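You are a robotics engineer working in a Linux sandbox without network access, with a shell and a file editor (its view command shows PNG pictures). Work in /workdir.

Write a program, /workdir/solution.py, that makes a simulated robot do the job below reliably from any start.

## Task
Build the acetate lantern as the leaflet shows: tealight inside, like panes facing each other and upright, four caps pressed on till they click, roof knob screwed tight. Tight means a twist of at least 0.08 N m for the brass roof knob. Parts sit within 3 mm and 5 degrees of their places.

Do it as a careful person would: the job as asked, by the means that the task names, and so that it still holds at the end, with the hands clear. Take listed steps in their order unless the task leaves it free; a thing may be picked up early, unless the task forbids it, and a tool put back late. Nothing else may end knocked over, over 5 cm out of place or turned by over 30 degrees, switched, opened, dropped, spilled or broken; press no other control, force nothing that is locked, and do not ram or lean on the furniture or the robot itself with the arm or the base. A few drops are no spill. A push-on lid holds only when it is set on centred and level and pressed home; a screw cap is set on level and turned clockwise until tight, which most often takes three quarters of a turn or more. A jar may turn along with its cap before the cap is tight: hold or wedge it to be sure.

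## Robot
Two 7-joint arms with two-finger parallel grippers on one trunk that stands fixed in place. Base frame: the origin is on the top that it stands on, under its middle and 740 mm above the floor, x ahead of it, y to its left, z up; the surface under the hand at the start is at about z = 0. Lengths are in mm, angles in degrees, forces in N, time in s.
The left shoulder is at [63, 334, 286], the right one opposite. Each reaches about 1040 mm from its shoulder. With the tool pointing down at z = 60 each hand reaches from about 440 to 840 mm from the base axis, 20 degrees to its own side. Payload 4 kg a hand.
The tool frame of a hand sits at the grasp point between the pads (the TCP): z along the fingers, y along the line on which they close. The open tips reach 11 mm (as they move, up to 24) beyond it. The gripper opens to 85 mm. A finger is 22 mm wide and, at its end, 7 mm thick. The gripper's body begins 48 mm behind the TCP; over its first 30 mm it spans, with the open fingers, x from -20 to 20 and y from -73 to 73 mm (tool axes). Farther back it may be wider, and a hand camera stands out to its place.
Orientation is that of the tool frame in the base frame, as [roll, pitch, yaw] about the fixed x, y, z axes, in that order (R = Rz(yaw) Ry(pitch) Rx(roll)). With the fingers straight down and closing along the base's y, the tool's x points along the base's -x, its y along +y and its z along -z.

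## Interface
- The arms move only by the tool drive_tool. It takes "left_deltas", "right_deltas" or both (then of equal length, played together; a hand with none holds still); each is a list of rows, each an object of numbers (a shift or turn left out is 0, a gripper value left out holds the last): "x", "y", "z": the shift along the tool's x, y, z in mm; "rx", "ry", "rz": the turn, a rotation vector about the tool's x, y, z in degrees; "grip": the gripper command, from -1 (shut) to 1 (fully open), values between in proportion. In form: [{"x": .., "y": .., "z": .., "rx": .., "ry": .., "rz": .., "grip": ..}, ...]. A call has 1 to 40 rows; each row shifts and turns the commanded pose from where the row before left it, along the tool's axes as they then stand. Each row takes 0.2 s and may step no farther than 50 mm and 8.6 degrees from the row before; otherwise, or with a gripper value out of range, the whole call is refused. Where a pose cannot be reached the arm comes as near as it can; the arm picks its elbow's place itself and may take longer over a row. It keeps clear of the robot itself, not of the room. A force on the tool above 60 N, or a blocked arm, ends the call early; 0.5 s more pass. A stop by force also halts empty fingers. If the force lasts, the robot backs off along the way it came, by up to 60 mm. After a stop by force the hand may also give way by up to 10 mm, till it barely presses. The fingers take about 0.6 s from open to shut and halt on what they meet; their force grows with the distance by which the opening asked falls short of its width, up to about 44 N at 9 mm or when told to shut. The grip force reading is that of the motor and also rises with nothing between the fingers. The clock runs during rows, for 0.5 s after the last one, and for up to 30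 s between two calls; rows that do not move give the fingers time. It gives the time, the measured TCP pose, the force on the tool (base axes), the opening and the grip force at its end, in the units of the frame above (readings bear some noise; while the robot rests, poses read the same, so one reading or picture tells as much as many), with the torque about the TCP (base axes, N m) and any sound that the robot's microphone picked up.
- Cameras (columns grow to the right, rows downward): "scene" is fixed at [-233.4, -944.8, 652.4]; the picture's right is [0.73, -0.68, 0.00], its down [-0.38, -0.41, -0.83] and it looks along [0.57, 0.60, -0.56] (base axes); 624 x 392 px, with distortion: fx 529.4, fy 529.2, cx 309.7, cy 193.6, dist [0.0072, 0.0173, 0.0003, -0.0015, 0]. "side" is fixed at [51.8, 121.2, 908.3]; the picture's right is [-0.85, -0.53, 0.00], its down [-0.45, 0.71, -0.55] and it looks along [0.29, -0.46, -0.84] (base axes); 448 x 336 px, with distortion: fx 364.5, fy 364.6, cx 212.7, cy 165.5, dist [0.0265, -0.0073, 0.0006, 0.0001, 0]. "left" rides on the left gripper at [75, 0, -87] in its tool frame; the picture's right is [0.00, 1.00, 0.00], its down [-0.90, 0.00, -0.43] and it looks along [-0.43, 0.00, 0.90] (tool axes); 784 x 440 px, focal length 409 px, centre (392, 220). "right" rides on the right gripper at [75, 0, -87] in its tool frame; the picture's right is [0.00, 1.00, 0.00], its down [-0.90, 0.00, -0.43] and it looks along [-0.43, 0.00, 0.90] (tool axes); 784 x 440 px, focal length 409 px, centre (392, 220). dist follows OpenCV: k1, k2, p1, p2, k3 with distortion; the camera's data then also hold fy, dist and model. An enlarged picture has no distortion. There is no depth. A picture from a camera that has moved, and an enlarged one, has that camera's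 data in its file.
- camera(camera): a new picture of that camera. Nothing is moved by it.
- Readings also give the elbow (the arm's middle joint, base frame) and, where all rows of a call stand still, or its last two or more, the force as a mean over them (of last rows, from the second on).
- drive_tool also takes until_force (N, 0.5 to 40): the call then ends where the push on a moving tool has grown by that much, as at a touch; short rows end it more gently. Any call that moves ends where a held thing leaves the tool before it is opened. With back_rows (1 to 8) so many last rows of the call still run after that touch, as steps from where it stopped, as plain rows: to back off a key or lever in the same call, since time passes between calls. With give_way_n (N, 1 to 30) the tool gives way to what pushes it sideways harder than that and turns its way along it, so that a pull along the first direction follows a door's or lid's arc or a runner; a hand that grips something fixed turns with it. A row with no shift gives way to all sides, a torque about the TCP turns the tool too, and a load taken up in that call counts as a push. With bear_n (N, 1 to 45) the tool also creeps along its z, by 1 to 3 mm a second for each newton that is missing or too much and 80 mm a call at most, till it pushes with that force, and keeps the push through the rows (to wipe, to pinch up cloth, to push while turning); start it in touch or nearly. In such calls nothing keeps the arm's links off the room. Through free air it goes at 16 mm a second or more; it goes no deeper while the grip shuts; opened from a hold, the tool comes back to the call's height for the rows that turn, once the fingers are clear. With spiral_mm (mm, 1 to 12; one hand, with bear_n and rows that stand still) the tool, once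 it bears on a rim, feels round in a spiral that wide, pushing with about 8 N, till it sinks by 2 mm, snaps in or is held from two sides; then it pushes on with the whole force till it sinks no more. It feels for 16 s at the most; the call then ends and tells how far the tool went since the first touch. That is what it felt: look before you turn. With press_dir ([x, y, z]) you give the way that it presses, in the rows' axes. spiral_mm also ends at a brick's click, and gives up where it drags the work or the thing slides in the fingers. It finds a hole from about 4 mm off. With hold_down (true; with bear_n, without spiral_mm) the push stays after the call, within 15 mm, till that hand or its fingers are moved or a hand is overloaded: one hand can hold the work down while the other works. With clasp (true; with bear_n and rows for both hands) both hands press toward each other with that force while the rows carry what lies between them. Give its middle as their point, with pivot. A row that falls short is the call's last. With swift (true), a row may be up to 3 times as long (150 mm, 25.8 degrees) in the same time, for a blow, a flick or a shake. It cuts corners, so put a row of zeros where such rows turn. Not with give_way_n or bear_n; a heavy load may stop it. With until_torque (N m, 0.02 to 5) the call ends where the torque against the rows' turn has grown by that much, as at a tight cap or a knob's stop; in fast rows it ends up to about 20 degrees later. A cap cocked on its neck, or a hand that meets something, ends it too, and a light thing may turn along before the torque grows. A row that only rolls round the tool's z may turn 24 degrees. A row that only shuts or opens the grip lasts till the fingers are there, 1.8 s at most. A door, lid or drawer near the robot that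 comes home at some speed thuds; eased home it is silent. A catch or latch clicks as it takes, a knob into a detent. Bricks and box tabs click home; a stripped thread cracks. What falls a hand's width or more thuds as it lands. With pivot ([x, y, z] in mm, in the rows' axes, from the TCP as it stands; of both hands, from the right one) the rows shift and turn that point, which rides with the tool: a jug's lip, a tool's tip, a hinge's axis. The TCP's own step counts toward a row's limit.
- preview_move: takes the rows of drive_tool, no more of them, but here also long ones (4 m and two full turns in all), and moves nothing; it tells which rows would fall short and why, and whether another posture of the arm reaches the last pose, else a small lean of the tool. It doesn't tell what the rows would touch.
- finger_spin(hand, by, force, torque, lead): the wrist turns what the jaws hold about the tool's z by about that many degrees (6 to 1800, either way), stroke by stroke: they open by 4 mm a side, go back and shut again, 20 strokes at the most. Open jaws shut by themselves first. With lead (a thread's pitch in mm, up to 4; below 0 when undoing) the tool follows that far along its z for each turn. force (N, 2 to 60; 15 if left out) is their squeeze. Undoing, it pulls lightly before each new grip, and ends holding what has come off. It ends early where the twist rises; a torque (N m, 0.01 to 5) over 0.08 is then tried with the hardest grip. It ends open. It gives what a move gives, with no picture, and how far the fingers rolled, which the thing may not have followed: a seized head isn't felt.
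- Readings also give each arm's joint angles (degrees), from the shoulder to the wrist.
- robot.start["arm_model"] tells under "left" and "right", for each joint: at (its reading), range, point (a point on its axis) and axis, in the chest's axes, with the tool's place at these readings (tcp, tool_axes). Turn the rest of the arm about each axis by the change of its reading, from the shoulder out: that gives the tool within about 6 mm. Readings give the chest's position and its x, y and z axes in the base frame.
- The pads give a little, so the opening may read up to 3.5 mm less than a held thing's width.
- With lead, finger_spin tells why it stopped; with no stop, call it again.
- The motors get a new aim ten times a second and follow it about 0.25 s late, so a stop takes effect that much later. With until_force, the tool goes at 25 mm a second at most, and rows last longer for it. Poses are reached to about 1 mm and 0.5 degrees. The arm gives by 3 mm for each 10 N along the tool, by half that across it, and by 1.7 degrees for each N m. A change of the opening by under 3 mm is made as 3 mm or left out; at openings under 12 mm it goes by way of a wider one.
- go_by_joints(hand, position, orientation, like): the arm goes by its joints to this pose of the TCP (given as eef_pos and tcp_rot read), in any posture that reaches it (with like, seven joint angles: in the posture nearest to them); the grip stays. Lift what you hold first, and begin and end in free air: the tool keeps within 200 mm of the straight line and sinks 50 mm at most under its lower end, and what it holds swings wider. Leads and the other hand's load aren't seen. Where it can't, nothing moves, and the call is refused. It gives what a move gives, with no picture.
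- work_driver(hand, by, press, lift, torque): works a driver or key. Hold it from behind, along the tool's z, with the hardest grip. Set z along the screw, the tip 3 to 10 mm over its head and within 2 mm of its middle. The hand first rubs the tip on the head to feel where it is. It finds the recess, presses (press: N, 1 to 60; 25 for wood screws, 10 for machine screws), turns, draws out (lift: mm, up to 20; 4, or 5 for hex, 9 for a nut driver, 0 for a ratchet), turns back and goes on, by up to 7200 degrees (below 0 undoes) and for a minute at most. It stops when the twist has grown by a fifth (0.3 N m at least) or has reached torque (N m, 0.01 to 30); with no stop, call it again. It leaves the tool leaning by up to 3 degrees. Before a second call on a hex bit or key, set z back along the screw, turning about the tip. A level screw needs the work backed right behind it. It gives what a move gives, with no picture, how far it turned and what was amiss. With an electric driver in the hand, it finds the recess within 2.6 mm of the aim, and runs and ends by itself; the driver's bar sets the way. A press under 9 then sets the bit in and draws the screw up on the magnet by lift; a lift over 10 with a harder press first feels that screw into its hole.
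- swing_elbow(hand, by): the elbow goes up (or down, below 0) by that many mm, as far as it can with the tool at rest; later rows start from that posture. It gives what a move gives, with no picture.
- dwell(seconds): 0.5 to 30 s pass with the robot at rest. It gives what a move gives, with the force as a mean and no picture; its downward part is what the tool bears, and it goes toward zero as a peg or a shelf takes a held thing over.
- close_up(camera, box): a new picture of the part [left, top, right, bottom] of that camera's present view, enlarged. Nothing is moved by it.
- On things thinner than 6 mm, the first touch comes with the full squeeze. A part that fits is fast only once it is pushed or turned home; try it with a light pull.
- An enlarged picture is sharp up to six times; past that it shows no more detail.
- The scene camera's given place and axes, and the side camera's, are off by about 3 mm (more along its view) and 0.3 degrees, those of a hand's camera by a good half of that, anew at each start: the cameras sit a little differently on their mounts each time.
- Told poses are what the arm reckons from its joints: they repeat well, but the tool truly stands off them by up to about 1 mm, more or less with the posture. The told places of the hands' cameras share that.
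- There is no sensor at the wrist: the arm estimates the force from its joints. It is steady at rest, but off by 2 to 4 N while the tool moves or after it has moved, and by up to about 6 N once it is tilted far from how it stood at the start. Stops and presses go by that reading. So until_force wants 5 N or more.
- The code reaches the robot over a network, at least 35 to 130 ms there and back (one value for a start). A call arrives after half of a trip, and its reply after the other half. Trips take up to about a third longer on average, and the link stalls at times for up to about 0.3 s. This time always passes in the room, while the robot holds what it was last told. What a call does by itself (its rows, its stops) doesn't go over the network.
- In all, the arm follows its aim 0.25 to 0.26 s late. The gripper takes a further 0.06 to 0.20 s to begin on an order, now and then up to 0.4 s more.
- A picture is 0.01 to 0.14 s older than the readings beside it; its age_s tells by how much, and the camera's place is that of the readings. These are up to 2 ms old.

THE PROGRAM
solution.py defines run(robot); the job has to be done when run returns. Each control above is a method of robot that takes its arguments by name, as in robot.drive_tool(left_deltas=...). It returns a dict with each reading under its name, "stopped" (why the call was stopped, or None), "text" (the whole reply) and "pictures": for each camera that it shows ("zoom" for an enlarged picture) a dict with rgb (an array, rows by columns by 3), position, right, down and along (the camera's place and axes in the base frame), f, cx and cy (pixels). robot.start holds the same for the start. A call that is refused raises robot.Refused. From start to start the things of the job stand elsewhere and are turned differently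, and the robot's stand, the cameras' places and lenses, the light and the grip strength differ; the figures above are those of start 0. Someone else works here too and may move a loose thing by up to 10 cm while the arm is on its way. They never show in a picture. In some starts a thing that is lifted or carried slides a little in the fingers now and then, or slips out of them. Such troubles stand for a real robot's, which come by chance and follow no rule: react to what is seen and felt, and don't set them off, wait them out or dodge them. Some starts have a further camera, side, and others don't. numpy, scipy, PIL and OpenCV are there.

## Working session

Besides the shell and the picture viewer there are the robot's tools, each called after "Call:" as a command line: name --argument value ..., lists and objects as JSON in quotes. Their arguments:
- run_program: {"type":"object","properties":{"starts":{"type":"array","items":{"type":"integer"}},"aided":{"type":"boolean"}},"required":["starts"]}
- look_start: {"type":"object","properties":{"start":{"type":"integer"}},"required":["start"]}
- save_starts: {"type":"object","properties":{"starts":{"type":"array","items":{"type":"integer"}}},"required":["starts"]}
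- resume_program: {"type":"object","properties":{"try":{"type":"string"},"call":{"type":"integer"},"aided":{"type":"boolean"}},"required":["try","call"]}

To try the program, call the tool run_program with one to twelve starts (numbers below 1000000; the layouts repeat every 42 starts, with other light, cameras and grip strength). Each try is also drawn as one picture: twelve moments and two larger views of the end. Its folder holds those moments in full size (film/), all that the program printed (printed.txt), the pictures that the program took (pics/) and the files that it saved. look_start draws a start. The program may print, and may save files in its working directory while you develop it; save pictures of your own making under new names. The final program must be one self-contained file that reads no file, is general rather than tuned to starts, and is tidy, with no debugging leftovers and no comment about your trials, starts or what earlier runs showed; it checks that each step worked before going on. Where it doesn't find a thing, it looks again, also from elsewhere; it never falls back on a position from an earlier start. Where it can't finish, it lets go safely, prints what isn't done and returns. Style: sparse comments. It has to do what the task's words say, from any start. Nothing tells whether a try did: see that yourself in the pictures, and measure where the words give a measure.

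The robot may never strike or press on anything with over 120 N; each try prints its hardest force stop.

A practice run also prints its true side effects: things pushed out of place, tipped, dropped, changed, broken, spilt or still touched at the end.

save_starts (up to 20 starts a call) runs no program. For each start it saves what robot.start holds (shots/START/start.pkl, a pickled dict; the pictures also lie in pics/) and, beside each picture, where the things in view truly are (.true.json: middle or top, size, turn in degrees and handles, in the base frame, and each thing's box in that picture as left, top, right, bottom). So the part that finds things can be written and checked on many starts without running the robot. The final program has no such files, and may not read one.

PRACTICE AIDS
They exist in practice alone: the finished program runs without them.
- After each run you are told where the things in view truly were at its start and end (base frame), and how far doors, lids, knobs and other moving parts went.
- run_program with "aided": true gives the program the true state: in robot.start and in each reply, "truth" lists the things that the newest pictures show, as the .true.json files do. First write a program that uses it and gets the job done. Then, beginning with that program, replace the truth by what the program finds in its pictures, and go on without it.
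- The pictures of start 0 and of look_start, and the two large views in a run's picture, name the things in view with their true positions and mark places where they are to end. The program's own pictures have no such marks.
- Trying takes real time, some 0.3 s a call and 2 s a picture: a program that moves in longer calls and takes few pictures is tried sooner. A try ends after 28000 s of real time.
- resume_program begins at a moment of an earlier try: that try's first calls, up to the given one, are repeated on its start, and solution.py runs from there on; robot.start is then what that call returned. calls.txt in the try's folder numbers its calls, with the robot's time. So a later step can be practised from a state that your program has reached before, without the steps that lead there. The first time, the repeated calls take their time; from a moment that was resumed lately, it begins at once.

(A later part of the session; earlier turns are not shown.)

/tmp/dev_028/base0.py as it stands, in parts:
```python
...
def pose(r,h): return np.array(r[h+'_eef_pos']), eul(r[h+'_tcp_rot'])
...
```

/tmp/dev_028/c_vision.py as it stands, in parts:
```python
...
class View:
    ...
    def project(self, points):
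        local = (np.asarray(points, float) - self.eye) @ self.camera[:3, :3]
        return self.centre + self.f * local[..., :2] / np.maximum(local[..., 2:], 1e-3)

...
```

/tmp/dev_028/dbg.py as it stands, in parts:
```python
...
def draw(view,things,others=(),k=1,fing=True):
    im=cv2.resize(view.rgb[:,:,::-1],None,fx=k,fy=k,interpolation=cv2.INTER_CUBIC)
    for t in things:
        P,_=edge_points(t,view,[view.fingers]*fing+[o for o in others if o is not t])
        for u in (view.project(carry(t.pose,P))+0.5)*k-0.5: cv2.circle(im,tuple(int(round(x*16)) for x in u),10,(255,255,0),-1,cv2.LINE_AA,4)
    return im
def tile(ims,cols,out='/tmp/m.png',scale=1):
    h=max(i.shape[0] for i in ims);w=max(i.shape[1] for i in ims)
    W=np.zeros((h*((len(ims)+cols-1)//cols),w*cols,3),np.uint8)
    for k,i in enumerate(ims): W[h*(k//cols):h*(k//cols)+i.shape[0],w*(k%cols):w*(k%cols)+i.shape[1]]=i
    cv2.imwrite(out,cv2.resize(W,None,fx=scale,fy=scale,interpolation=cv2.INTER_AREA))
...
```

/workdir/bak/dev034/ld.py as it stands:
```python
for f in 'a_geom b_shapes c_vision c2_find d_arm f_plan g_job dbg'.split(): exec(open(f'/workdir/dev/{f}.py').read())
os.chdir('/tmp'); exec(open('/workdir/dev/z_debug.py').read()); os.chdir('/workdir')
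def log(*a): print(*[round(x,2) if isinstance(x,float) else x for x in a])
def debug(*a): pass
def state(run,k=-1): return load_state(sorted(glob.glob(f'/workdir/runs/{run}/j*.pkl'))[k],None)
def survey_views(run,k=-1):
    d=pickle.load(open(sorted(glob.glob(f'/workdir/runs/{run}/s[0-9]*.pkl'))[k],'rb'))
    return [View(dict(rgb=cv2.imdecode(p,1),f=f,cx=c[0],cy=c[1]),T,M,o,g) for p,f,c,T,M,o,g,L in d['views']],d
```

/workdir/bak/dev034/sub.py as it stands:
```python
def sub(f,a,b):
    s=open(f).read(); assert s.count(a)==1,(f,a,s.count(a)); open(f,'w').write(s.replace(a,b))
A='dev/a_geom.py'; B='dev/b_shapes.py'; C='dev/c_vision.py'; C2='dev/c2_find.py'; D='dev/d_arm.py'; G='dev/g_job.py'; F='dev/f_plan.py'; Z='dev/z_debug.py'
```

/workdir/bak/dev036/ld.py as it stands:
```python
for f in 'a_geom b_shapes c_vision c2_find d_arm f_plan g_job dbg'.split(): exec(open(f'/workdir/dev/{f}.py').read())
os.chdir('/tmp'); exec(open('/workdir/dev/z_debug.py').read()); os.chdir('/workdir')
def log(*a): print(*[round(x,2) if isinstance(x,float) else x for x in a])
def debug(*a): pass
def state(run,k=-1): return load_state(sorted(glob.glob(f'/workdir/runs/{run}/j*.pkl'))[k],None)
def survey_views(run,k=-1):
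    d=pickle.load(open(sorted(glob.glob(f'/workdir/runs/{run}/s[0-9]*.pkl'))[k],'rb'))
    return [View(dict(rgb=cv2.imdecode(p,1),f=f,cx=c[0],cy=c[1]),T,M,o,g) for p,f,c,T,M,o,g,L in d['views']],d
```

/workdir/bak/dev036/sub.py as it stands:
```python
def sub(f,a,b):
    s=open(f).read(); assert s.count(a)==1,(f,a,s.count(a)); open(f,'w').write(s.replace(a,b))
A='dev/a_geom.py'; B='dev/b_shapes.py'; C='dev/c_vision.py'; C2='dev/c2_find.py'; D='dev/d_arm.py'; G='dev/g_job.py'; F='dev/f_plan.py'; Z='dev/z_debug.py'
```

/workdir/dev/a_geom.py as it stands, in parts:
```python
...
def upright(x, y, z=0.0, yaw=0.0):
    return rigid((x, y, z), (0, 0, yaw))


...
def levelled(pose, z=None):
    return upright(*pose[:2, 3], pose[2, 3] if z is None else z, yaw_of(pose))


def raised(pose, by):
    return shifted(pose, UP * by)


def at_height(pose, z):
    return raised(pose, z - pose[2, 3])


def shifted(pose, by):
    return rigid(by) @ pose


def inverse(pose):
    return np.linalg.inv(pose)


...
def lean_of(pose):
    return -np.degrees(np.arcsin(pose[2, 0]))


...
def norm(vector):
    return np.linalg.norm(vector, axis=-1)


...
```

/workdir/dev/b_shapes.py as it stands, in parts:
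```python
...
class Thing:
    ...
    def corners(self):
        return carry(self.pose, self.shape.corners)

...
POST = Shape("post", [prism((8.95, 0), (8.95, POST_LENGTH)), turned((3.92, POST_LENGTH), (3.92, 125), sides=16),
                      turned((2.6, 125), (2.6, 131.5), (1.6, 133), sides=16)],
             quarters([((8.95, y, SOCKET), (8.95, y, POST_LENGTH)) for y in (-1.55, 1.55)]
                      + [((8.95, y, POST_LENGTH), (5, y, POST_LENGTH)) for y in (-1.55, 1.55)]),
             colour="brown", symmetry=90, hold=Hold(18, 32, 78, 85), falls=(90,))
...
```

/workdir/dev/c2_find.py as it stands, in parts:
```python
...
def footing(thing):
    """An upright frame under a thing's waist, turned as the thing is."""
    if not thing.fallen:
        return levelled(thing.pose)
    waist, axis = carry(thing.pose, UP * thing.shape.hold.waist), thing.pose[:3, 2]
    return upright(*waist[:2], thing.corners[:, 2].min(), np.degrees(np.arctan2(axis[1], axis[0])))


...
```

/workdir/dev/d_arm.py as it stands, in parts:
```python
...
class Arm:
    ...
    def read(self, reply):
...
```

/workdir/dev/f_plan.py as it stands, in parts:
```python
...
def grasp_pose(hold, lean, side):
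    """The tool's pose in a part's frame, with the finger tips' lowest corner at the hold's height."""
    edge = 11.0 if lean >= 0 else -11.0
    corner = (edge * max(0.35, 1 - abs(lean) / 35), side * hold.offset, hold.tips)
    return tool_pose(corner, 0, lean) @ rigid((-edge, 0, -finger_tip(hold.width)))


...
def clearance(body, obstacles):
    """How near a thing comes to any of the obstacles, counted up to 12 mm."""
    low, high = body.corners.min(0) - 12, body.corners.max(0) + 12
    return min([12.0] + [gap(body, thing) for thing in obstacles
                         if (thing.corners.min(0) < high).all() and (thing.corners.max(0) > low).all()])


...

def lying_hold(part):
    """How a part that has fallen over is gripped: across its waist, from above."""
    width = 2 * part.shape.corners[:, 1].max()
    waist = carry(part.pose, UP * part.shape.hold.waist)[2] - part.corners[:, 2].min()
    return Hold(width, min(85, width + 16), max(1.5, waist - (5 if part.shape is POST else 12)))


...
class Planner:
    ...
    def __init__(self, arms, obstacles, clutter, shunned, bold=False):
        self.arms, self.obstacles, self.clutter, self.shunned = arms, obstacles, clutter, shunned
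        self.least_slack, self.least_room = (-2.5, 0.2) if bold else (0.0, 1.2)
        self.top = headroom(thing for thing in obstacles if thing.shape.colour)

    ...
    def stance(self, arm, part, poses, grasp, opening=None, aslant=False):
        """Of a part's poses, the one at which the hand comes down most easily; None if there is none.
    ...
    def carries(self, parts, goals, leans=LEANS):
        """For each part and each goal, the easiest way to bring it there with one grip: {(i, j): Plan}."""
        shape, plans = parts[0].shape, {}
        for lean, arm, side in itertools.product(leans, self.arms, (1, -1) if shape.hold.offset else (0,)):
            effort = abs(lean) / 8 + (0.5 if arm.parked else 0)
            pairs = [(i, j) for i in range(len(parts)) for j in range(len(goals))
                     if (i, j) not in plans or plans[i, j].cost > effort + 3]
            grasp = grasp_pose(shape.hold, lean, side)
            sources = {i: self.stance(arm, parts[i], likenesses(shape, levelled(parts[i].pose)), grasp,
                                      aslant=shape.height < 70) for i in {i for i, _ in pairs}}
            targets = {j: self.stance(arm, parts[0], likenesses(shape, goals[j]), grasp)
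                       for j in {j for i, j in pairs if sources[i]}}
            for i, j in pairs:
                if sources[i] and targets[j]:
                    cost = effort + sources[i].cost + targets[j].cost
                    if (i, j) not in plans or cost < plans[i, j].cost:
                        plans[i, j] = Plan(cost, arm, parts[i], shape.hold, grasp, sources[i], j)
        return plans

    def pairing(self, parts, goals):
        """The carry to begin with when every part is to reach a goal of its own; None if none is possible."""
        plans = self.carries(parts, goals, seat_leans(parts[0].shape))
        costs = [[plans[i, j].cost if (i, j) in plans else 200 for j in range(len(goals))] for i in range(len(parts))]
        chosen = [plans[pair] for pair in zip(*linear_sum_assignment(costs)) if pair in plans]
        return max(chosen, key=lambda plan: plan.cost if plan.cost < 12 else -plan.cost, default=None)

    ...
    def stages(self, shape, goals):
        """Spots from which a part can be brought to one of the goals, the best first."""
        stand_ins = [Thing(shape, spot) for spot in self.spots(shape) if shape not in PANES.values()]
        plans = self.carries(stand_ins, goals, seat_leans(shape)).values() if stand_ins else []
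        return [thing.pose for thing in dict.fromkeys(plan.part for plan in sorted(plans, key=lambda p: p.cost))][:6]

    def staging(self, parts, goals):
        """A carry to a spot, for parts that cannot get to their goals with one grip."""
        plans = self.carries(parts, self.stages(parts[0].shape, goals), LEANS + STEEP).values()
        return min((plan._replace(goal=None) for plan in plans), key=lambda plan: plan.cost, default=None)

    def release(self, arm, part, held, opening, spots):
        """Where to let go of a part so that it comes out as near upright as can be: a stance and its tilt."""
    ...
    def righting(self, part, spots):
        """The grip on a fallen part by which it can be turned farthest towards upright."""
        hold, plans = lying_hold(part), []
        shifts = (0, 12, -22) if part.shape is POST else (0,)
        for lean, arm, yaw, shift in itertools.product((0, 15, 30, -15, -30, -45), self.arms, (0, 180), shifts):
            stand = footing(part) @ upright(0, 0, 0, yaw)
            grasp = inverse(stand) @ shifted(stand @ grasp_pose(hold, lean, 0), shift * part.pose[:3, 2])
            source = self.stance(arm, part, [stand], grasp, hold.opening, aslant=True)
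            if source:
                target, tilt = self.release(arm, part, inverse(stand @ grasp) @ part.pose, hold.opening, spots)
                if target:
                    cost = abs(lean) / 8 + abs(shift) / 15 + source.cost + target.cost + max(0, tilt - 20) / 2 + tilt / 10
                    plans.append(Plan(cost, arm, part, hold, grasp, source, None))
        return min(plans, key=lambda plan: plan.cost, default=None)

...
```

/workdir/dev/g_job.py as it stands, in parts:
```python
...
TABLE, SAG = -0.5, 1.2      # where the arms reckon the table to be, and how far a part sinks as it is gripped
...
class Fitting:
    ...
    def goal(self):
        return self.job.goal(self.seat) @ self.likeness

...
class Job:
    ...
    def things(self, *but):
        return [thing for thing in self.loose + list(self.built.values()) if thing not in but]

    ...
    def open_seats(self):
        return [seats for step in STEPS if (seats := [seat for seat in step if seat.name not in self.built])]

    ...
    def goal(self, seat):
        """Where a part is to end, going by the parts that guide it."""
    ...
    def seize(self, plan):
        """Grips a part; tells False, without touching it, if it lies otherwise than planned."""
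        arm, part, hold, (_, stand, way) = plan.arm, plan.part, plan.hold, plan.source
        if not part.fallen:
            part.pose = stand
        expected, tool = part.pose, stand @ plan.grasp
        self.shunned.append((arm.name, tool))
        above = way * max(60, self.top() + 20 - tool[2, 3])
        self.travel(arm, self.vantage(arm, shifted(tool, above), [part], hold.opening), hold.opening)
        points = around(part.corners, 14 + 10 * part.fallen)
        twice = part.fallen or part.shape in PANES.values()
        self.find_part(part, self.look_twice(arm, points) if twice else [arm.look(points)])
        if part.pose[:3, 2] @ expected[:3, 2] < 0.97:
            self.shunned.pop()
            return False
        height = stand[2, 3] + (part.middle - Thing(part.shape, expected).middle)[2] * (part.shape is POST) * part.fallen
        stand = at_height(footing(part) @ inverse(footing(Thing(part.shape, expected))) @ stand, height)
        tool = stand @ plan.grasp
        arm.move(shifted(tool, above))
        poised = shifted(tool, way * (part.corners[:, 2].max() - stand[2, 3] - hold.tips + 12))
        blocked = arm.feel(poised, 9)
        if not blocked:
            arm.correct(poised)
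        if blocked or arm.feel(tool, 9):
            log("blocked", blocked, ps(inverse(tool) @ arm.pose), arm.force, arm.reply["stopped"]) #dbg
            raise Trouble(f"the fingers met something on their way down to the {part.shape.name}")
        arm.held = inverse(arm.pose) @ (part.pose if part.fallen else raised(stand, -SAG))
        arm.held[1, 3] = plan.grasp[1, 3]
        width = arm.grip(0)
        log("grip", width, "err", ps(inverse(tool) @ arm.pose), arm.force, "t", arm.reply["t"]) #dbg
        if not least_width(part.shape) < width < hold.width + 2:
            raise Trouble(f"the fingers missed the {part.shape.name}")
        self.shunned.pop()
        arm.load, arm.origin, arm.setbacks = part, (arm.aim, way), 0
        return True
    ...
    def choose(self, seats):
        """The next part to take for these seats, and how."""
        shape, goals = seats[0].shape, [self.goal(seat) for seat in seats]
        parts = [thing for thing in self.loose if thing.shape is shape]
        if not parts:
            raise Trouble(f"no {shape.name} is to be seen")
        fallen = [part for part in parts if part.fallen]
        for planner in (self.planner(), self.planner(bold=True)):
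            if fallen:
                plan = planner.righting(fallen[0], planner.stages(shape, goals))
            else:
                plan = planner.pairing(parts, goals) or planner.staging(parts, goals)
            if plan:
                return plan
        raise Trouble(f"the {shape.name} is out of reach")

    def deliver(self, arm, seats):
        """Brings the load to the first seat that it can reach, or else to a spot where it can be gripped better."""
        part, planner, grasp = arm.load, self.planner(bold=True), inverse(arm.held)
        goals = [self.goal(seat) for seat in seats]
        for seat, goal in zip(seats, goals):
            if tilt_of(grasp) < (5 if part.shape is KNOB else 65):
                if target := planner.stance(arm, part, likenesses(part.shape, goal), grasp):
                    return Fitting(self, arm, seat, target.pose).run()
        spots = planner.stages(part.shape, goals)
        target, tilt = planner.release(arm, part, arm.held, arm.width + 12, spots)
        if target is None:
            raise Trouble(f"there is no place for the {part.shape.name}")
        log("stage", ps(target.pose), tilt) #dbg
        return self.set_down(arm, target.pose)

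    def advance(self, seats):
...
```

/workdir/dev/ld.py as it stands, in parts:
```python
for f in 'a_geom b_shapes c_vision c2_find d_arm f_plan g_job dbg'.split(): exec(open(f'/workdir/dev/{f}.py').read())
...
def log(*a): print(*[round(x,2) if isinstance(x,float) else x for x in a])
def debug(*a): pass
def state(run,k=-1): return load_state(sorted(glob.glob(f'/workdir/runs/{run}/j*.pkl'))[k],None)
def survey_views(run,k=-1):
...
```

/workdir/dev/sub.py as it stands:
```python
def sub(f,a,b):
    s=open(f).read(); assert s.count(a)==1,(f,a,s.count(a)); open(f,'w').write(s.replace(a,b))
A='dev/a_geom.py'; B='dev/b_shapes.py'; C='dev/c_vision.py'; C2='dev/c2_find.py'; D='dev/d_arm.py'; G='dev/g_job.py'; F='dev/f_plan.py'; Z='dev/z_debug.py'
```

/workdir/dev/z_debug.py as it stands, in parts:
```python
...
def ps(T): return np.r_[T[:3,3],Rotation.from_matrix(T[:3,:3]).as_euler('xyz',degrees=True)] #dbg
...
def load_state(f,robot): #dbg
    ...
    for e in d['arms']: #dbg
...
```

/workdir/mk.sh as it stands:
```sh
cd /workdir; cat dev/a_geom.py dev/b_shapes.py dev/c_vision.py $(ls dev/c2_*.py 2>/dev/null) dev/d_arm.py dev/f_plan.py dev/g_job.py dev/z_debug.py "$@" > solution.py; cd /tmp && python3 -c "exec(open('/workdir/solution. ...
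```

Call:
run_program --starts '[0,3,4,5,7,9]' --aided true

```text
start 0: the program ran to its end; ended at 331 s after 180 calls; force stops 0; side effects: none; picture: runs/038_start0/film.png
truly, at the start (base frame, mm): lantern base middle [311.0, -371.0, 17.0], turned -95.0 degrees; lantern post middle [177.0, -250.0, 72.0], turned -91.0 degrees; lantern post middle [223.0, -250.0, 72.0], turned -91.0 degrees; lantern post middle [269.0, -251.0, 72.0], turned -91.0 degrees; lantern post middle [315.0, -251.0, 72.0], turned -91.0 degrees; battery tealight middle [308.0, 1.0, 18.0], turned 151.0 degrees; green lantern pane middle [280.0, -515.0, 55.0], turned -89.0 degrees; green lantern pane middle [184.0, -517.0, 55.0], turned -89.0 degrees; red lantern pane middle [232.0, -516.0, 55.0], turned -89.0 degrees; red lantern pane middle [328.0, -515.0, 55.0], turned -89.0 degrees; lantern top frame middle [467.0, -413.0, 5.0], turned -88.0 degrees; copper lantern roof middle [480.0, -3.0, 31.0], turned -105.0 degrees; gold post cap middle [317.0, -653.0, 9.0], turned -7.0 degrees; gold post cap middle [432.0, -629.0, 9.0], turned -112.0 degrees; gold post cap middle [404.0, -541.0, 9.0], turned 169.0 degrees; gold post cap middle [184.0, -334.0, 9.0], turned -127.0 degrees
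truly, at the end (base frame, mm): lantern base middle [311.0, -371.0, 17.0], turned -95.0 degrees; lantern post middle [290.0, -267.0, 33.0], turned 85.0 degrees; lantern post middle [259.0, -414.0, 80.0], turned -96.0 degrees; lantern post middle [269.0, -240.0, 73.0], turned -91.0 degrees; lantern post middle [315.0, -251.0, 72.0], turned -91.0 degrees; battery tealight middle [311.0, -371.0, 44.0], turned 75.0 degrees; green lantern pane middle [280.0, -515.0, 55.0], turned -89.0 degrees; green lantern pane middle [184.0, -517.0, 55.0], turned -89.0 degrees; red lantern pane middle [232.0, -516.0, 55.0], turned -89.0 degrees; red lantern pane middle [328.0, -515.0, 55.0], turned -89.0 degrees; lantern top frame middle [467.0, -413.0, 5.0], turned -88.0 degrees; copper lantern roof middle [480.0, -3.0, 31.0], turned -105.0 degrees; gold post cap middle [317.0, -653.0, 9.0], turned -7.0 degrees; gold post cap middle [432.0, -629.0, 9.0], turned -112.0 degrees; gold post cap middle [404.0, -541.0, 9.0], turned 169.0 degrees; gold post cap middle [184.0, -334.0, 9.0], turned -127.0 degrees
Trouble: the post slipped out of the left hand.
Trouble: the post is out of reach.
Not done: post 1, post 3, post 4, pane 1, pane 3, pane 2, pane 4, top frame, cap 1, cap 2, cap 3, cap 4, roof, knob.

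start 3: the program ran to its end; ended at 479 s after 264 calls; force stops 0; side effects: none; picture: runs/038_start3/film.png
truly, at the start (base frame, mm): lantern base middle [132.0, 53.0, 17.0], turned 91.0 degrees; lantern post middle [295.0, 147.0, 72.0], turned -95.0 degrees; lantern post middle [341.0, 143.0, 72.0], turned -95.0 degrees; lantern post middle [387.0, 139.0, 72.0], turned -95.0 degrees; lantern post middle [433.0, 135.0, 72.0], turned -95.0 degrees; battery tealight middle [307.0, -34.0, 18.0], turned 76.0 degrees; green lantern pane middle [314.0, -221.0, 55.0], turned -101.0 degrees; green lantern pane middle [220.0, -203.0, 55.0], turned -101.0 degrees; red lantern pane middle [267.0, -212.0, 55.0], turned -101.0 degrees; red lantern pane middle [361.0, -230.0, 55.0], turned -101.0 degrees; lantern top frame middle [450.0, 10.0, 5.0], turned -70.0 degrees; copper lantern roof middle [333.0, 244.0, 31.0], turned -55.0 degrees; gold post cap middle [240.0, -324.0, 9.0], turned 175.0 degrees; gold post cap middle [358.0, -99.0, 9.0], turned -18.0 degrees; gold post cap middle [141.0, -116.0, 9.0], turned -11.0 degrees; gold post cap middle [482.0, -208.0, 9.0], turned 120.0 degrees
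truly, at the end (base frame, mm): lantern base middle [176.0, 53.0, 17.0], turned 91.0 degrees; lantern post middle [295.0, 147.0, 72.0], turned -95.0 degrees; lantern post middle [129.0, 4.0, 80.0], turned 1.0 degrees; lantern post middle [387.0, 139.0, 72.0], turned -95.0 degrees; lantern post middle [409.0, 85.0, 9.0], turned 24.0 degrees; battery tealight middle [176.0, 54.0, 44.0], turned 75.0 degrees; green lantern pane middle [314.0, -221.0, 55.0], turned -101.0 degrees; green lantern pane middle [220.0, -203.0, 55.0], turned -101.0 degrees; red lantern pane middle [267.0, -212.0, 55.0], turned -101.0 degrees; red lantern pane middle [361.0, -230.0, 55.0], turned -101.0 degrees; lantern top frame middle [451.0, 10.0, 5.0], turned -70.0 degrees; copper lantern roof middle [333.0, 244.0, 31.0], turned -55.0 degrees; gold post cap middle [240.0, -324.0, 9.0], turned 175.0 degrees; gold post cap middle [358.0, -99.0, 9.0], turned -18.0 degrees; gold post cap middle [141.0, -116.0, 9.0], turned -11.0 degrees; gold post cap middle [482.0, -208.0, 9.0], turned 120.0 degrees
Trouble: the fingers missed the tealight.
Trouble: the post slipped out of the left hand.
Trouble: the post is out of reach.
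Not done: post 1, post 2, post 4, pane 1, pane 3, pane 2, pane 4, top frame, cap 1, cap 2, cap 3, cap 4, roof, knob.

start 4: the program ran to its end; ended at 879 s after 462 calls; force stops 0; side effects: none; picture: runs/038_start4/film.png
truly, at the start (base frame, mm): lantern base middle [248.0, 4.0, 17.0], turned 164.0 degrees; lantern post middle [241.0, 130.0, 72.0], turned -90.0 degrees; lantern post middle [287.0, 130.0, 72.0], turned -90.0 degrees; lantern post middle [333.0, 130.0, 72.0], turned -90.0 degrees; lantern post middle [379.0, 130.0, 72.0], turned -90.0 degrees; battery tealight middle [429.0, 195.0, 18.0], turned -107.0 degrees; green lantern pane middle [362.0, -214.0, 55.0], turned -89.0 degrees; green lantern pane middle [266.0, -216.0, 55.0], turned -89.0 degrees; red lantern pane middle [314.0, -215.0, 55.0], turned -89.0 degrees; red lantern pane middle [410.0, -213.0, 55.0], turned -89.0 degrees; lantern top frame middle [439.0, 7.0, 5.0], turned -110.0 degrees; copper lantern roof middle [393.0, 304.0, 31.0], turned 133.0 degrees; gold post cap middle [359.0, -115.0, 9.0], turned 178.0 degrees; gold post cap middle [222.0, -358.0, 9.0], turned -129.0 degrees; gold post cap middle [512.0, -332.0, 9.0], turned 58.0 degrees; gold post cap middle [123.0, -36.0, 9.0], turned -39.0 degrees
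truly, at the end (base frame, mm): lantern base middle [254.0, -70.0, 17.0], turned 166.0 degrees; lantern post middle [289.0, -128.0, 80.0], turned -104.0 degrees; lantern post middle [220.0, -12.0, 80.0], turned -14.0 degrees; lantern post middle [196.0, -105.0, 80.0], turned -104.0 degrees; lantern post middle [312.0, -35.0, 80.0], turned -104.0 degrees; battery tealight middle [255.0, -71.0, 44.0], turned 178.0 degrees; green lantern pane middle [362.0, -214.0, 55.0], turned -89.0 degrees; green lantern pane middle [266.0, -216.0, 55.0], turned -89.0 degrees; red lantern pane middle [314.0, -215.0, 55.0], turned -89.0 degrees; red lantern pane middle [410.0, -213.0, 55.0], turned -89.0 degrees; lantern top frame middle [439.0, 8.0, 5.0], turned -110.0 degrees; copper lantern roof middle [393.0, 304.0, 31.0], turned 133.0 degrees; gold post cap middle [359.0, -115.0, 9.0], turned 178.0 degrees; gold post cap middle [222.0, -358.0, 9.0], turned -129.0 degrees; gold post cap middle [512.0, -332.0, 9.0], turned 58.0 degrees; gold post cap middle [123.0, -36.0, 9.0], turned -39.0 degrees
Trouble: the fingers missed the base.
Trouble: the post slipped out of the left hand.
Trouble: the post slipped out of the left hand.
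Not done: pane 1, pane 3, pane 2, pane 4, top frame, cap 1, cap 2, cap 3, cap 4, roof, knob.

start 5: the program ran to its end; ended at 543 s after 306 calls; force stops 0; side effects: none; picture: runs/038_start5/film.png
truly, at the start (base frame, mm): lantern base middle [179.0, -14.0, 17.0], turned -115.0 degrees; lantern post middle [193.0, 137.0, 72.0], turned -91.0 degrees; lantern post middle [239.0, 136.0, 72.0], turned -91.0 degrees; lantern post middle [285.0, 136.0, 72.0], turned -91.0 degrees; lantern post middle [331.0, 135.0, 72.0], turned -91.0 degrees; battery tealight middle [270.0, 201.0, 18.0], turned 67.0 degrees; green lantern pane middle [356.0, -198.0, 55.0], turned -96.0 degrees; green lantern pane middle [261.0, -188.0, 55.0], turned -96.0 degrees; red lantern pane middle [308.0, -193.0, 55.0], turned -96.0 degrees; red lantern pane middle [404.0, -204.0, 55.0], turned -96.0 degrees; lantern top frame middle [377.0, -23.0, 5.0], turned -72.0 degrees; copper lantern roof middle [442.0, 114.0, 31.0], turned -94.0 degrees; gold post cap middle [467.0, -200.0, 9.0], turned -23.0 degrees; gold post cap middle [190.0, -259.0, 9.0], turned -30.0 degrees; gold post cap middle [159.0, -330.0, 9.0], turned 141.0 degrees; gold post cap middle [270.0, -302.0, 9.0], turned 77.0 degrees
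truly, at the end (base frame, mm): lantern base middle [179.0, -14.0, 17.0], turned -115.0 degrees; lantern post middle [115.0, -37.0, 80.0], turned -25.0 degrees; lantern post middle [84.0, 28.0, 24.0], turned -97.0 degrees; lantern post middle [243.0, 9.0, 80.0], turned -25.0 degrees; lantern post middle [202.0, -78.0, 80.0], turned 155.0 degrees; battery tealight middle [179.0, -13.0, 44.0], turned 72.0 degrees; green lantern pane middle [356.0, -198.0, 55.0], turned -96.0 degrees; green lantern pane middle [261.0, -188.0, 55.0], turned -96.0 degrees; red lantern pane middle [308.0, -193.0, 55.0], turned -96.0 degrees; red lantern pane middle [404.0, -204.0, 55.0], turned -96.0 degrees; lantern top frame middle [377.0, -23.0, 5.0], turned -72.0 degrees; copper lantern roof middle [442.0, 114.0, 31.0], turned -94.0 degrees; gold post cap middle [467.0, -200.0, 9.0], turned -23.0 degrees; gold post cap middle [190.0, -259.0, 9.0], turned -30.0 degrees; gold post cap middle [159.0, -330.0, 9.0], turned 141.0 degrees; gold post cap middle [270.0, -302.0, 9.0], turned 77.0 degrees
Trouble: the post slipped out of the right hand.
Trouble: the post slipped out of the right hand.
Trouble: the post is out of reach.
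Not done: post 1, pane 1, pane 3, pane 2, pane 4, top frame, cap 1, cap 2, cap 3, cap 4, roof, knob.

start 7: the program ran to its end; ended at 889 s after 460 calls; force stops 0; side effects: none; picture: runs/038_start7/film.png
truly, at the start (base frame, mm): lantern base middle [303.0, -340.0, 17.0], turned -91.0 degrees; lantern post middle [217.0, -206.0, 72.0], turned -83.0 degrees; lantern post middle [263.0, -200.0, 72.0], turned -83.0 degrees; lantern post middle [309.0, -195.0, 72.0], turned -83.0 degrees; lantern post middle [354.0, -189.0, 72.0], turned -83.0 degrees; battery tealight middle [340.0, -98.0, 18.0], turned -23.0 degrees; green lantern pane middle [302.0, -580.0, 55.0], turned -116.0 degrees; green lantern pane middle [216.0, -538.0, 55.0], turned -116.0 degrees; red lantern pane middle [259.0, -559.0, 55.0], turned -116.0 degrees; red lantern pane middle [345.0, -601.0, 55.0], turned -116.0 degrees; lantern top frame middle [455.0, -352.0, 5.0], turned 89.0 degrees; copper lantern roof middle [137.0, -26.0, 31.0], turned -61.0 degrees; gold post cap middle [258.0, -704.0, 9.0], turned 162.0 degrees; gold post cap middle [465.0, -619.0, 9.0], turned -158.0 degrees; gold post cap middle [199.0, -290.0, 9.0], turned 103.0 degrees; gold post cap middle [337.0, -456.0, 9.0], turned 44.0 degrees
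truly, at the end (base frame, mm): lantern base middle [303.0, -340.0, 17.0], turned -91.0 degrees; lantern post middle [217.0, -206.0, 72.0], turned -83.0 degrees; lantern post middle [214.0, -313.0, 9.0], turned -116.0 degrees; lantern post middle [480.0, -118.0, 66.0], turned -60.0 degrees; lantern post middle [354.0, -189.0, 72.0], turned -83.0 degrees; battery tealight middle [304.0, -340.0, 44.0], turned 46.0 degrees; green lantern pane middle [302.0, -580.0, 55.0], turned -116.0 degrees; green lantern pane middle [216.0, -538.0, 55.0], turned -116.0 degrees; red lantern pane middle [259.0, -559.0, 55.0], turned -116.0 degrees; red lantern pane middle [345.0, -601.0, 55.0], turned -116.0 degrees; lantern top frame middle [455.0, -352.0, 5.0], turned 89.0 degrees; copper lantern roof middle [137.0, -26.0, 31.0], turned -61.0 degrees; gold post cap middle [258.0, -704.0, 9.0], turned 162.0 degrees; gold post cap middle [465.0, -619.0, 9.0], turned -158.0 degrees; gold post cap middle [196.0, -290.0, 9.0], turned 107.0 degrees; gold post cap middle [337.0, -456.0, 9.0], turned 44.0 degrees
Trouble: the post slipped out of the left hand.
Trouble: the post slipped out of the left hand.
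Trouble: the post slipped out of the right hand.
Trouble: the post is out of reach.
Not done: post 1, post 2, post 3, post 4, pane 1, pane 3, pane 2, pane 4, top frame, cap 1, cap 2, cap 3, cap 4, roof, knob.

start 9: the program ran to its end; ended at 643 s after 373 calls; force stops 0; side effects: none; picture: runs/038_start9/film.png
truly, at the start (base frame, mm): lantern base middle [296.0, -5.0, 17.0], turned -92.0 degrees; lantern post middle [229.0, 198.0, 72.0], turned -119.0 degrees; lantern post middle [270.0, 176.0, 72.0], turned -119.0 degrees; lantern post middle [310.0, 154.0, 72.0], turned -119.0 degrees; lantern post middle [350.0, 132.0, 72.0], turned -119.0 degrees; battery tealight middle [156.0, -7.0, 18.0], turned 170.0 degrees; green lantern pane middle [305.0, -149.0, 55.0], turned -92.0 degrees; green lantern pane middle [209.0, -145.0, 55.0], turned -92.0 degrees; red lantern pane middle [257.0, -147.0, 55.0], turned -92.0 degrees; red lantern pane middle [353.0, -151.0, 55.0], turned -92.0 degrees; lantern top frame middle [453.0, -3.0, 5.0], turned -96.0 degrees; copper lantern roof middle [437.0, 320.0, 31.0], turned 40.0 degrees; gold post cap middle [55.0, -204.0, 9.0], turned -11.0 degrees; gold post cap middle [154.0, -182.0, 9.0], turned -101.0 degrees; gold post cap middle [404.0, -173.0, 9.0], turned 121.0 degrees; gold post cap middle [497.0, -237.0, 9.0], turned 86.0 degrees
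truly, at the end (base frame, mm): lantern base middle [296.0, -5.0, 17.0], turned -92.0 degrees; lantern post middle [342.0, -54.0, 80.0], turned 178.0 degrees; lantern post middle [346.0, 42.0, 80.0], turned -92.0 degrees; lantern post middle [249.0, 45.0, 80.0], turned 179.0 degrees; lantern post middle [246.0, -51.0, 80.0], turned 178.0 degrees; battery tealight middle [296.0, -5.0, 44.0], turned 179.0 degrees; green lantern pane middle [305.0, -149.0, 55.0], turned -92.0 degrees; green lantern pane middle [209.0, -145.0, 55.0], turned -92.0 degrees; red lantern pane middle [257.0, -147.0, 55.0], turned -92.0 degrees; red lantern pane middle [353.0, -151.0, 55.0], turned -92.0 degrees; lantern top frame middle [454.0, -3.0, 5.0], turned -96.0 degrees; copper lantern roof middle [437.0, 320.0, 31.0], turned 40.0 degrees; gold post cap middle [55.0, -204.0, 9.0], turned -11.0 degrees; gold post cap middle [154.0, -182.0, 9.0], turned -101.0 degrees; gold post cap middle [404.0, -173.0, 9.0], turned 121.0 degrees; gold post cap middle [497.0, -237.0, 9.0], turned 86.0 degrees
Trouble: the post slipped out of the right hand.
Trouble: the post slipped out of the right hand.
Not done: pane 1, pane 3, pane 2, pane 4, top frame, cap 1, cap 2, cap 3, cap 4, roof, knob.
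```

```bash
cd /workdir; for s in 0 3 4 5 7 9; do echo "-- $s"; grep -h "^INJECT\|^TROUBLE\|^STOCK\|^==\|^stage\|^grip\|^SLIP" runs/038_start$s/log.txt | cut -c1-130 | awk '/INJECT/{p=1} p'; done | head -90; cat > dev/t18.py <<'EOF'
exec(open('/workdir/dev/ld.py').read())
import sys
ims=[]
for run in sys.argv[1:]:
    V,d=survey_views(run); job=state(run)
    for t in [t for t in job.loose if t.fallen][:1]:
        p=t.middle
        V=sorted(V,key=lambda v:norm(v.project(p)-v.size/2*[1,.8]))
        for v in V[:3]:
            c=v.project(p).astype(int)*2; im=np.pad(draw(v,job.things(),job.things(),2),((200,200),(200,200),(0,0)))[c[1]:c[1]+400,c[0]:c[0]+400]
            ims.append(im)
tile(ims,3)
EOF
python3 dev/t18.py 038_start0 038_start3 038_start5 038_start7
```

```text
-- 0
INJECT post [267.68 -317.77 135.00] t 183.00
TROUBLE the post slipped out of the left hand
STOCK missing [('post', 1)] []
STOCK missing [] [('post', array([ 273., -330.,   36., -180.,   88., -105.]))]
TROUBLE the post is out of reach
-- 3
INJECT post [305.06 33.69 170.10] t 340.50
TROUBLE the post slipped out of the left hand
STOCK missing [('post', 1)] []
STOCK missing [] [('post', array([ 348.,   61.,    9., -180.,   90., -159.]))]
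TROUBLE the post is out of reach
-- 4
INJECT post [272.80 -20.80 171.10] t 292.10
TROUBLE the post slipped out of the left hand
STOCK missing [('post', 1)] []
STOCK missing [] [('post', array([303.,  19.,   9.,   0.,  76.,  78.]))]
== post right 15 12.10 [0.00 0.00 1.00] t 401.90
grip 18.00 err [-0.31 -0.34 0.72 -0.00 -0.00 -0.38] [-0.70 -0.60 0.30] t 456.80
stage [480.48 -139.72 0.06 0.38 0.00 -60.09] 0
== post 3 right 15 6.70 [0.00 0.00 1.00] t 481.50
grip 18.00 err [-0.42 -0.68 -0.03 0.19 0.10 -0.05] [0.10 0.30 0.70] t 494.00
== post 4 left 0 4.90 [0.00 0.00 1.00] t 386.30
grip 18.00 err [0.91 1.10 0.24 0.00 0.00 0.15] [-0.60 0.70 0.70] t 539.80
INJECT post [351.70 -18.77 171.00] t 544.30
TROUBLE the post slipped out of the left hand
STOCK missing [('post', 1)] []
STOCK missing [] [('post', array([ 319.,   15.,    8., -180.,   90.,  -27.]))]
== post right 30 53.40 [0.00 0.00 1.00] t 655.10
grip 18.00 err [0.16 -0.47 -0.38 0.28 0.20 -0.21] [-1.10 -0.80 0.30] t 707.20
stage [437.56 -66.35 9.00 90.00 89.65 29.95] 90
== post right 30 11.50 [0.00 0.00 1.00] t 730.80
grip 18.00 err [0.91 0.28 -0.26 0.00 -0.00 0.00] [-0.40 -0.10 0.70] t 755.40
stage [460.00 119.99 0.00 -0.00 -0.00 -30.00] 0
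== post 4 right 0 5.60 [0.00 0.00 1.00] t 779.30
grip 18.00 err [0.23 -0.65 -0.76 -0.10 0.10 -0.06] [-0.60 -0.20 1.50] t 796.20
== post 1 left 0 4.30 [0.00 0.00 1.00] t 639.40
grip 18.00 err [0.47 0.10 -0.36 0.20 0.00 -0.04] [-1.50 1.50 0.60] t 845.20
-- 5
INJECT post [258.08 51.76 171.10] t 238.80
TROUBLE the post slipped out of the right hand
STOCK missing [] []
== post 4 left 8 5.60 [0.00 0.00 1.00] t 278.90
grip 18.10 err [0.07 -0.31 -0.08 -0.28 -0.10 0.14] [0.90 -0.80 0.30] t 338.50
== post 1 right 0 4.40 [0.00 0.00 1.00] t 323.80
grip 18.10 err [-0.59 -0.00 -0.26 0.00 0.00 -0.35] [-0.90 1.50 -0.10] t 387.00
INJECT post [155.86 50.86 133.40] t 393.20
TROUBLE the post slipped out of the right hand
STOCK missing [('post', 1)] []
STOCK missing [] [('post', array([ 133.,   24.,   33., -180.,   83.,   -5.]))]
TROUBLE the post is out of reach
-- 7
INJECT post [235.15 -357.85 164.39] t 145.80
TROUBLE the post slipped out of the left hand
STOCK missing [('post', 1)] []
STOCK missing [] [('post', array([ 232., -351.,    8.,   -0.,   90., -171.]))]
== post right 30 123.90 [0.00 0.00 1.00] t 247.20
grip 18.20 err [0.36 0.30 -0.39 0.30 0.20 0.01] [-0.10 -0.30 1.00] t 295.80
stage [419.69 -55.00 8.98 -90.00 89.82 -179.79] 90
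== post left 0 47.80 [0.00 0.00 1.00] t 231.40
grip 18.20 err [-0.26 0.04 0.09 0.00 0.00 -0.05] [-0.30 0.90 0.00] t 346.80
stage [420.07 -55.00 8.95 -90.00 90.00 179.95] 90
== post left 0 47.40 [0.00 0.00 1.00] t 367.20
grip 18.20 err [-0.07 0.59 -0.76 0.00 0.00 0.27] [0.80 1.50 1.30] t 388.60
stage [419.60 -55.00 8.95 90.00 90.00 0.27] 90
== post left 0 47.40 [0.00 0.00 1.00] t 408.20
grip 18.20 err [0.05 0.05 -0.16 -0.10 -0.30 -0.09] [1.40 1.20 0.00] t 428.30
stage [420.13 -55.00 8.98 -90.00 89.80 179.91] 90
== post left 0 47.40 [0.00 0.00 1.00] t 447.70
grip 18.20 err [-0.35 0.29 0.02 0.20 0.20 -0.08] [0.50 0.10 0.30] t 466.80
stage [420.11 -55.00 8.98 -90.00 89.80 179.92] 90
== post left 0 47.40 [0.00 0.00 1.00] t 486.70
grip 18.20 err [0.28 0.22 -0.19 0.00 -0.10 -0.28] [1.90 1.20 1.10] t 506.20
SLIP post [419.96 -55.03 29.63] t 507.50 width 0.00
TROUBLE the post slipped out of the left hand
STOCK missing [('post', 1)] []
STOCK missing [] [('post', array([421., -54.,   7.,   0.,  89., -90.]))]
== post left 0 47.90 [0.00 0.00 1.00] t 585.10
grip 18.20 err [0.25 -0.01 -0.07 -0.30 0.20 0.36] [-2.60 -0.60 2.60] t 654.90
stage [437.04 -46.65 9.00 90.00 89.70 30.36] 90
== post right 30 16.50 [0.00 0.00 1.00] t 634.30
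grip 18.20 err [-0.10 0.47 0.38 -0.02 0.10 0.14] [-0.10 -1.20 -0.10] t 707.80
stage [479.86 -120.08 0.02 -0.11 0.00 -59.91] 0
== post 2 right 22 8.90 [0.00 0.00 1.00] t 728.50
grip 18.20 err [0.21 0.23 -0.19 0.02 0.20 0.06] [-0.90 0.60 1.80] t 743.20
INJECT post [277.85 -387.96 165.19] t 749.50
TROUBLE the post slipped out of the right hand
STOCK missing [('post', 2)] []
STOCK missing [] [('post', array([ 204., -379.,    8.,    0.,   89.,   81.]))]
TROUBLE the post is out of reach
```

View /tmp/m.png

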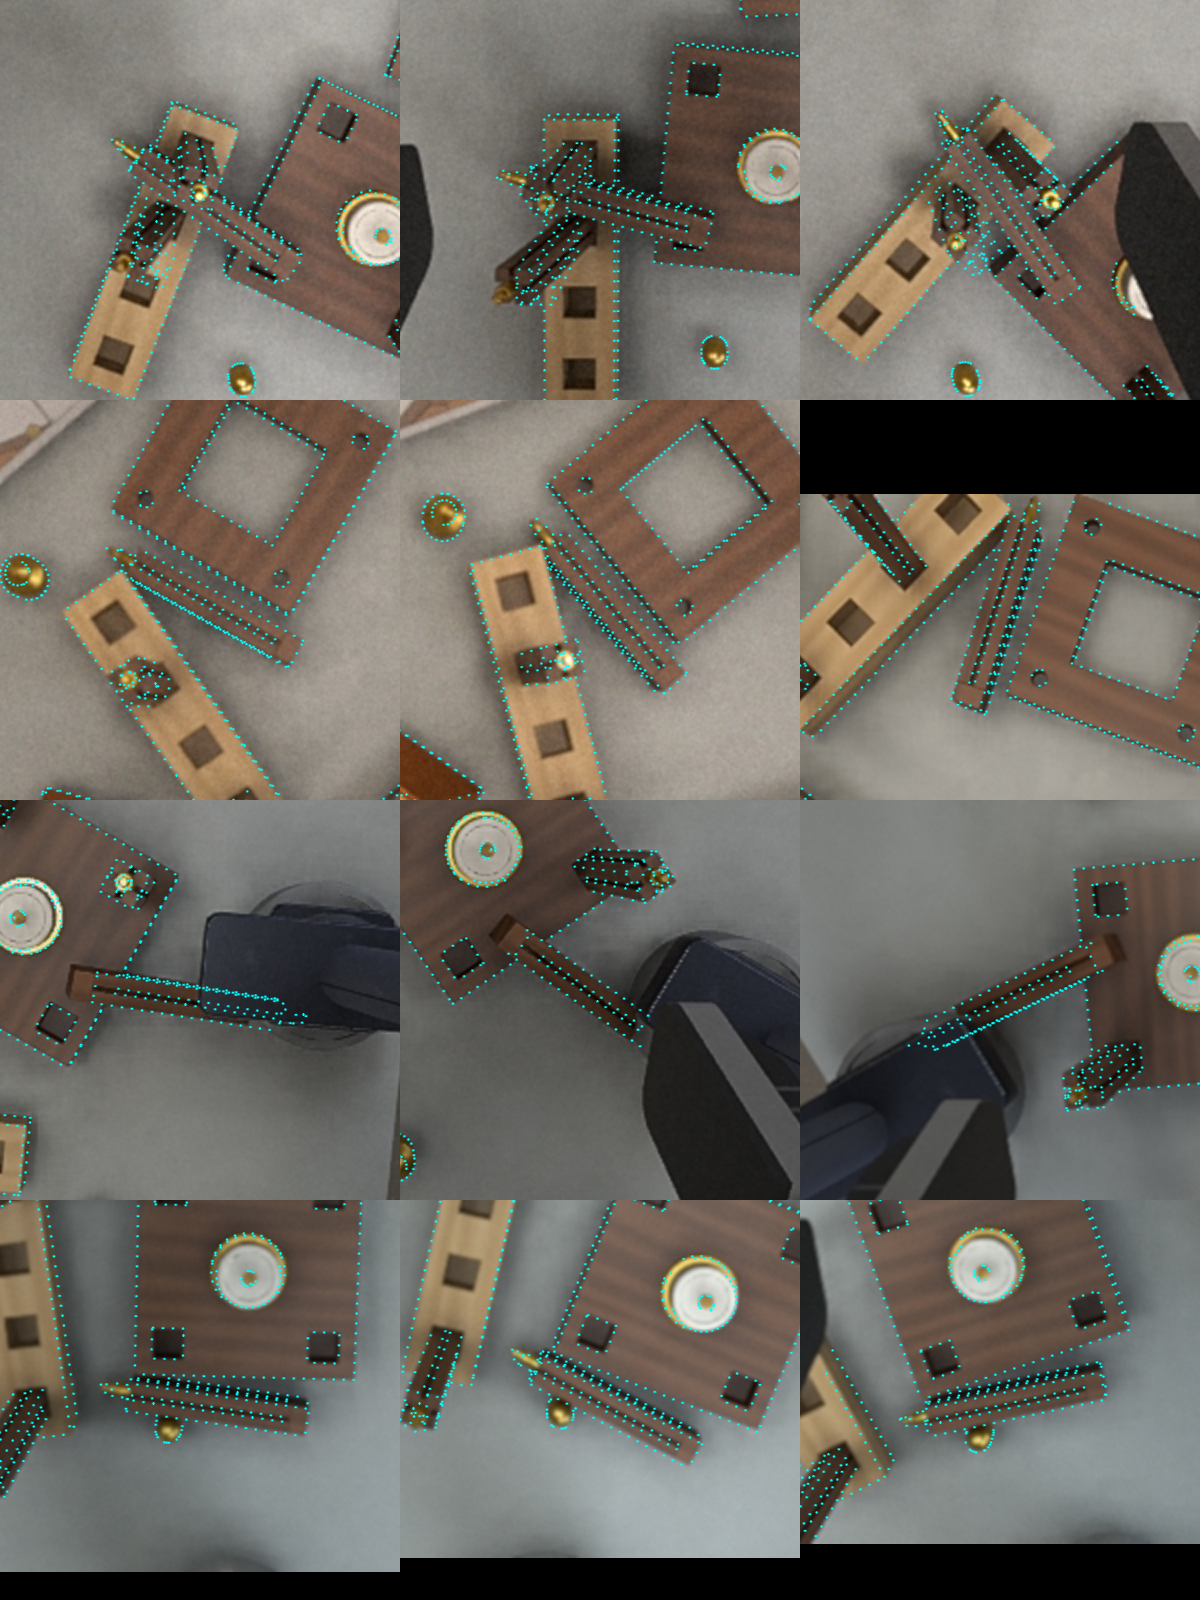

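```bash
cd /workdir; cat > /tmp/e.py <<'EOF'
exec(open('dev/sub.py').read())
sub(F,'''def lying_hold(part):
    """How a part that has fallen over is gripped: across its waist, from above."""''','''def lying_hold(part, play):
    """How a part that has fallen over is gripped: across its waist, from above."""''')
sub(F,"min(85, width + 16), max(1.5","min(85, width + play), max(1.5")
sub(F,'''        self.least_slack, self.least_room = (-2.5, 0.2) if bold else (0.0, 1.2)
''','''        self.least_slack, self.least_room, self.play = (-2.5, 0.2, 7) if bold else (0.0, 1.2, 16)
''')
sub(F,'''        hold, plans = lying_hold(part), []
        shifts = (0, 12, -22) if part.shape is POST else (0,)
        for lean, arm, yaw, shift in itertools.product((0, 15, 30, -15, -30, -45), self.arms, (0, 180), shifts):
            stand = footing(part) @ upright(0, 0, 0, yaw)
            grasp = inverse(stand) @ shifted(stand @ grasp_pose(hold, lean, 0), shift * part.pose[:3, 2])
            source = self.stance(arm, part, [stand], grasp, hold.opening, aslant=True)
            if source:
                target, tilt = self.release(arm, part, inverse(stand @ grasp) @ part.pose, hold.opening, spots)
                if target:
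                    cost = abs(lean) / 8 + abs(shift) / 15 + source.cost + target.cost + max(0, tilt - 20) / 2 + tilt / 10
''','''        hold, plans = lying_hold(part, self.play), []
        shifts = (0, 18, -25, -50, -75) if part.shape is POST else (0,)
        for lean, arm, yaw, shift in itertools.product((0, 15, 30, -15, -30, -45), self.arms, (0, 180), shifts):
            tool = footing(part) @ upright(0, 0, 0, yaw) @ grasp_pose(hold, lean, 0)
            grasp = inverse(part.pose) @ shifted(tool, shift * part.pose[:3, 2])
            if source := self.stance(arm, part, [part.pose], grasp, hold.opening, aslant=True):
                target, tilt = self.release(arm, part, inverse(grasp), hold.opening, spots)
                if target:
                    cost = abs(lean) / 8 + abs(shift) / 20 + source.cost + target.cost + max(0, tilt - 20) / 2 + tilt / 10
''')
sub(F,'''        shape, plans = parts[0].shape, {}
        for lean, arm, side''','''        shape, plans = parts[0].shape, {}
        fallen = [thing for thing in self.obstacles if thing.fallen]
        free = [j for j, goal in enumerate(goals) if clearance(Thing(shape, goal), fallen) > 0]
        for lean, arm, side''')
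sub(F,'''for i in range(len(parts)) for j in range(len(goals))
                     if (i, j) not in plans or''','''for i in range(len(parts)) for j in free
                     if (i, j) not in plans or''')
sub(G,'''        height = stand[2, 3] + (part.middle - Thing(part.shape, expected).middle)[2] * (part.shape is POST) * part.fallen
        stand = at_height(footing(part) @ inverse(footing(Thing(part.shape, expected))) @ stand, height)
''','''        stand = part.pose if part.fallen else levelled(part.pose, stand[2, 3])
''')
sub(G,'''        if not part.fallen:
            part.pose = stand
        expected, tool = part.pose, stand @ plan.grasp
''','''        part.pose, tool = stand, stand @ plan.grasp
''')
sub(G,"if part.pose[:3, 2] @ expected[:3, 2] < 0.97:","if part.pose[:3, 2] @ stand[:3, 2] < 0.97:")
sub(G,"way * (part.corners[:, 2].max() - stand[2, 3] - hold.tips + 12))","way * (np.ptp(part.corners[:, 2]) - hold.tips + 12))")
sub(G,"(part.pose if part.fallen else raised(stand, -SAG))","raised(stand, 0 if part.fallen else -SAG)")
sub(G,'''        fallen = [part for part in parts if part.fallen]
        for planner in (self.planner(), self.planner(bold=True)):
            if fallen:
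                plan = planner.righting(fallen[0], planner.stages(shape, goals))
            else:
                plan = planner.pairing(parts, goals) or planner.staging(parts, goals)
            if plan:
                return plan
''','''        planners, standing = (self.planner(), self.planner(bold=True)), [part for part in parts if not part.fallen]
        for planner, part in itertools.product(planners, parts):
            if part.fallen and (plan := planner.righting(part, planner.stages(shape, goals))):
                return plan
        for planner in planners * bool(standing):
            if plan := planner.pairing(standing, goals) or planner.staging(standing, goals):
                return plan
''')
sub(G,'''        log("stage", ps(target.pose), tilt) #dbg
''','''        log("stage", ps(target.pose), tilt) #dbg
        self.shunned += [(arm.name, target.pose @ grasp)] * bool(tilt)
''')
EOF
python3 /tmp/e.py; cat > dev/t20.py <<'EOF'
exec(open('/workdir/dev/ld.py').read())
import sys
for run in sys.argv[1:]:
    job=state(run) if 'pkl' not in run else load_state(run,None)
    try:
        t0=time.time(); p=job.choose(job.open_seats()[0]); tl=None
        if p.part.fallen: tg,tl=job.planner(True).release(p.arm,p.part,inverse(p.grasp),p.hold.opening,job.planner().stages(p.part.shape,[job.goal(s) for s in job.open_seats()[0]]))
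        print(run,'plan',p.arm.name,round(p.cost,1),p.hold.opening,p.grasp[:3,3].round(),round(lean_of(p.source.pose@p.grasp)),p.source.way.round(1),tl,p.goal,round(time.time()-t0))
    except Trouble as e: print(run,e)
EOF
python3 dev/t20.py 038_start0 038_start3 038_start5 038_start7 /tmp/037*.pkl
```

```text
038_start0 plan left 55.6 33.9 [-19.   0.  34.] 0 [0. 0. 1.] 90 None 4
038_start3 plan left 63.8 24.9 [-21.   0.  54.] 30 [0. 0. 1.] 90 None 6
038_start5 the post is out of reach
038_start7 plan left 58.1 24.9 [-21.   0.  12.] -15 [0. 0. 1.] 90 None 8
/tmp/037_start0.pkl plan left 51.7 33.9 [-19.  -0.  32.] 0 [0. 0. 1.] 90 None 4
/tmp/037_start1.pkl plan left 16.0 33.9 [-21.   0.  91.] 30 [0. 0. 1.] 0 None 5
/tmp/037_start3.pkl plan right 14.2 33.9 [-20.  -0.  98.] -45 [0. 0. 1.] 0 None 6
/tmp/037_start4.pkl plan right 8.8 33.9 [-12.   0. 118.] 0 [0. 0. 1.] 0 None 3
/tmp/037_start5.pkl plan right 48.7 33.9 [-19.   0.  80.] 0 [0. 0. 1.] 90 None 5
/tmp/037_start7.pkl plan left 49.0 33.9 [-19.  -0.  85.] 0 [0. 0. 1.] 90 None 4
```

```bash
cd /workdir; cp script.txt dev/script_postrecover.txt; sed 's/rng.uniform(0.5,13)/rng.uniform(1.2,6.5)/' dev/script_pane.txt > script.txt; sh mk.sh
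```

```text
(no output)
```

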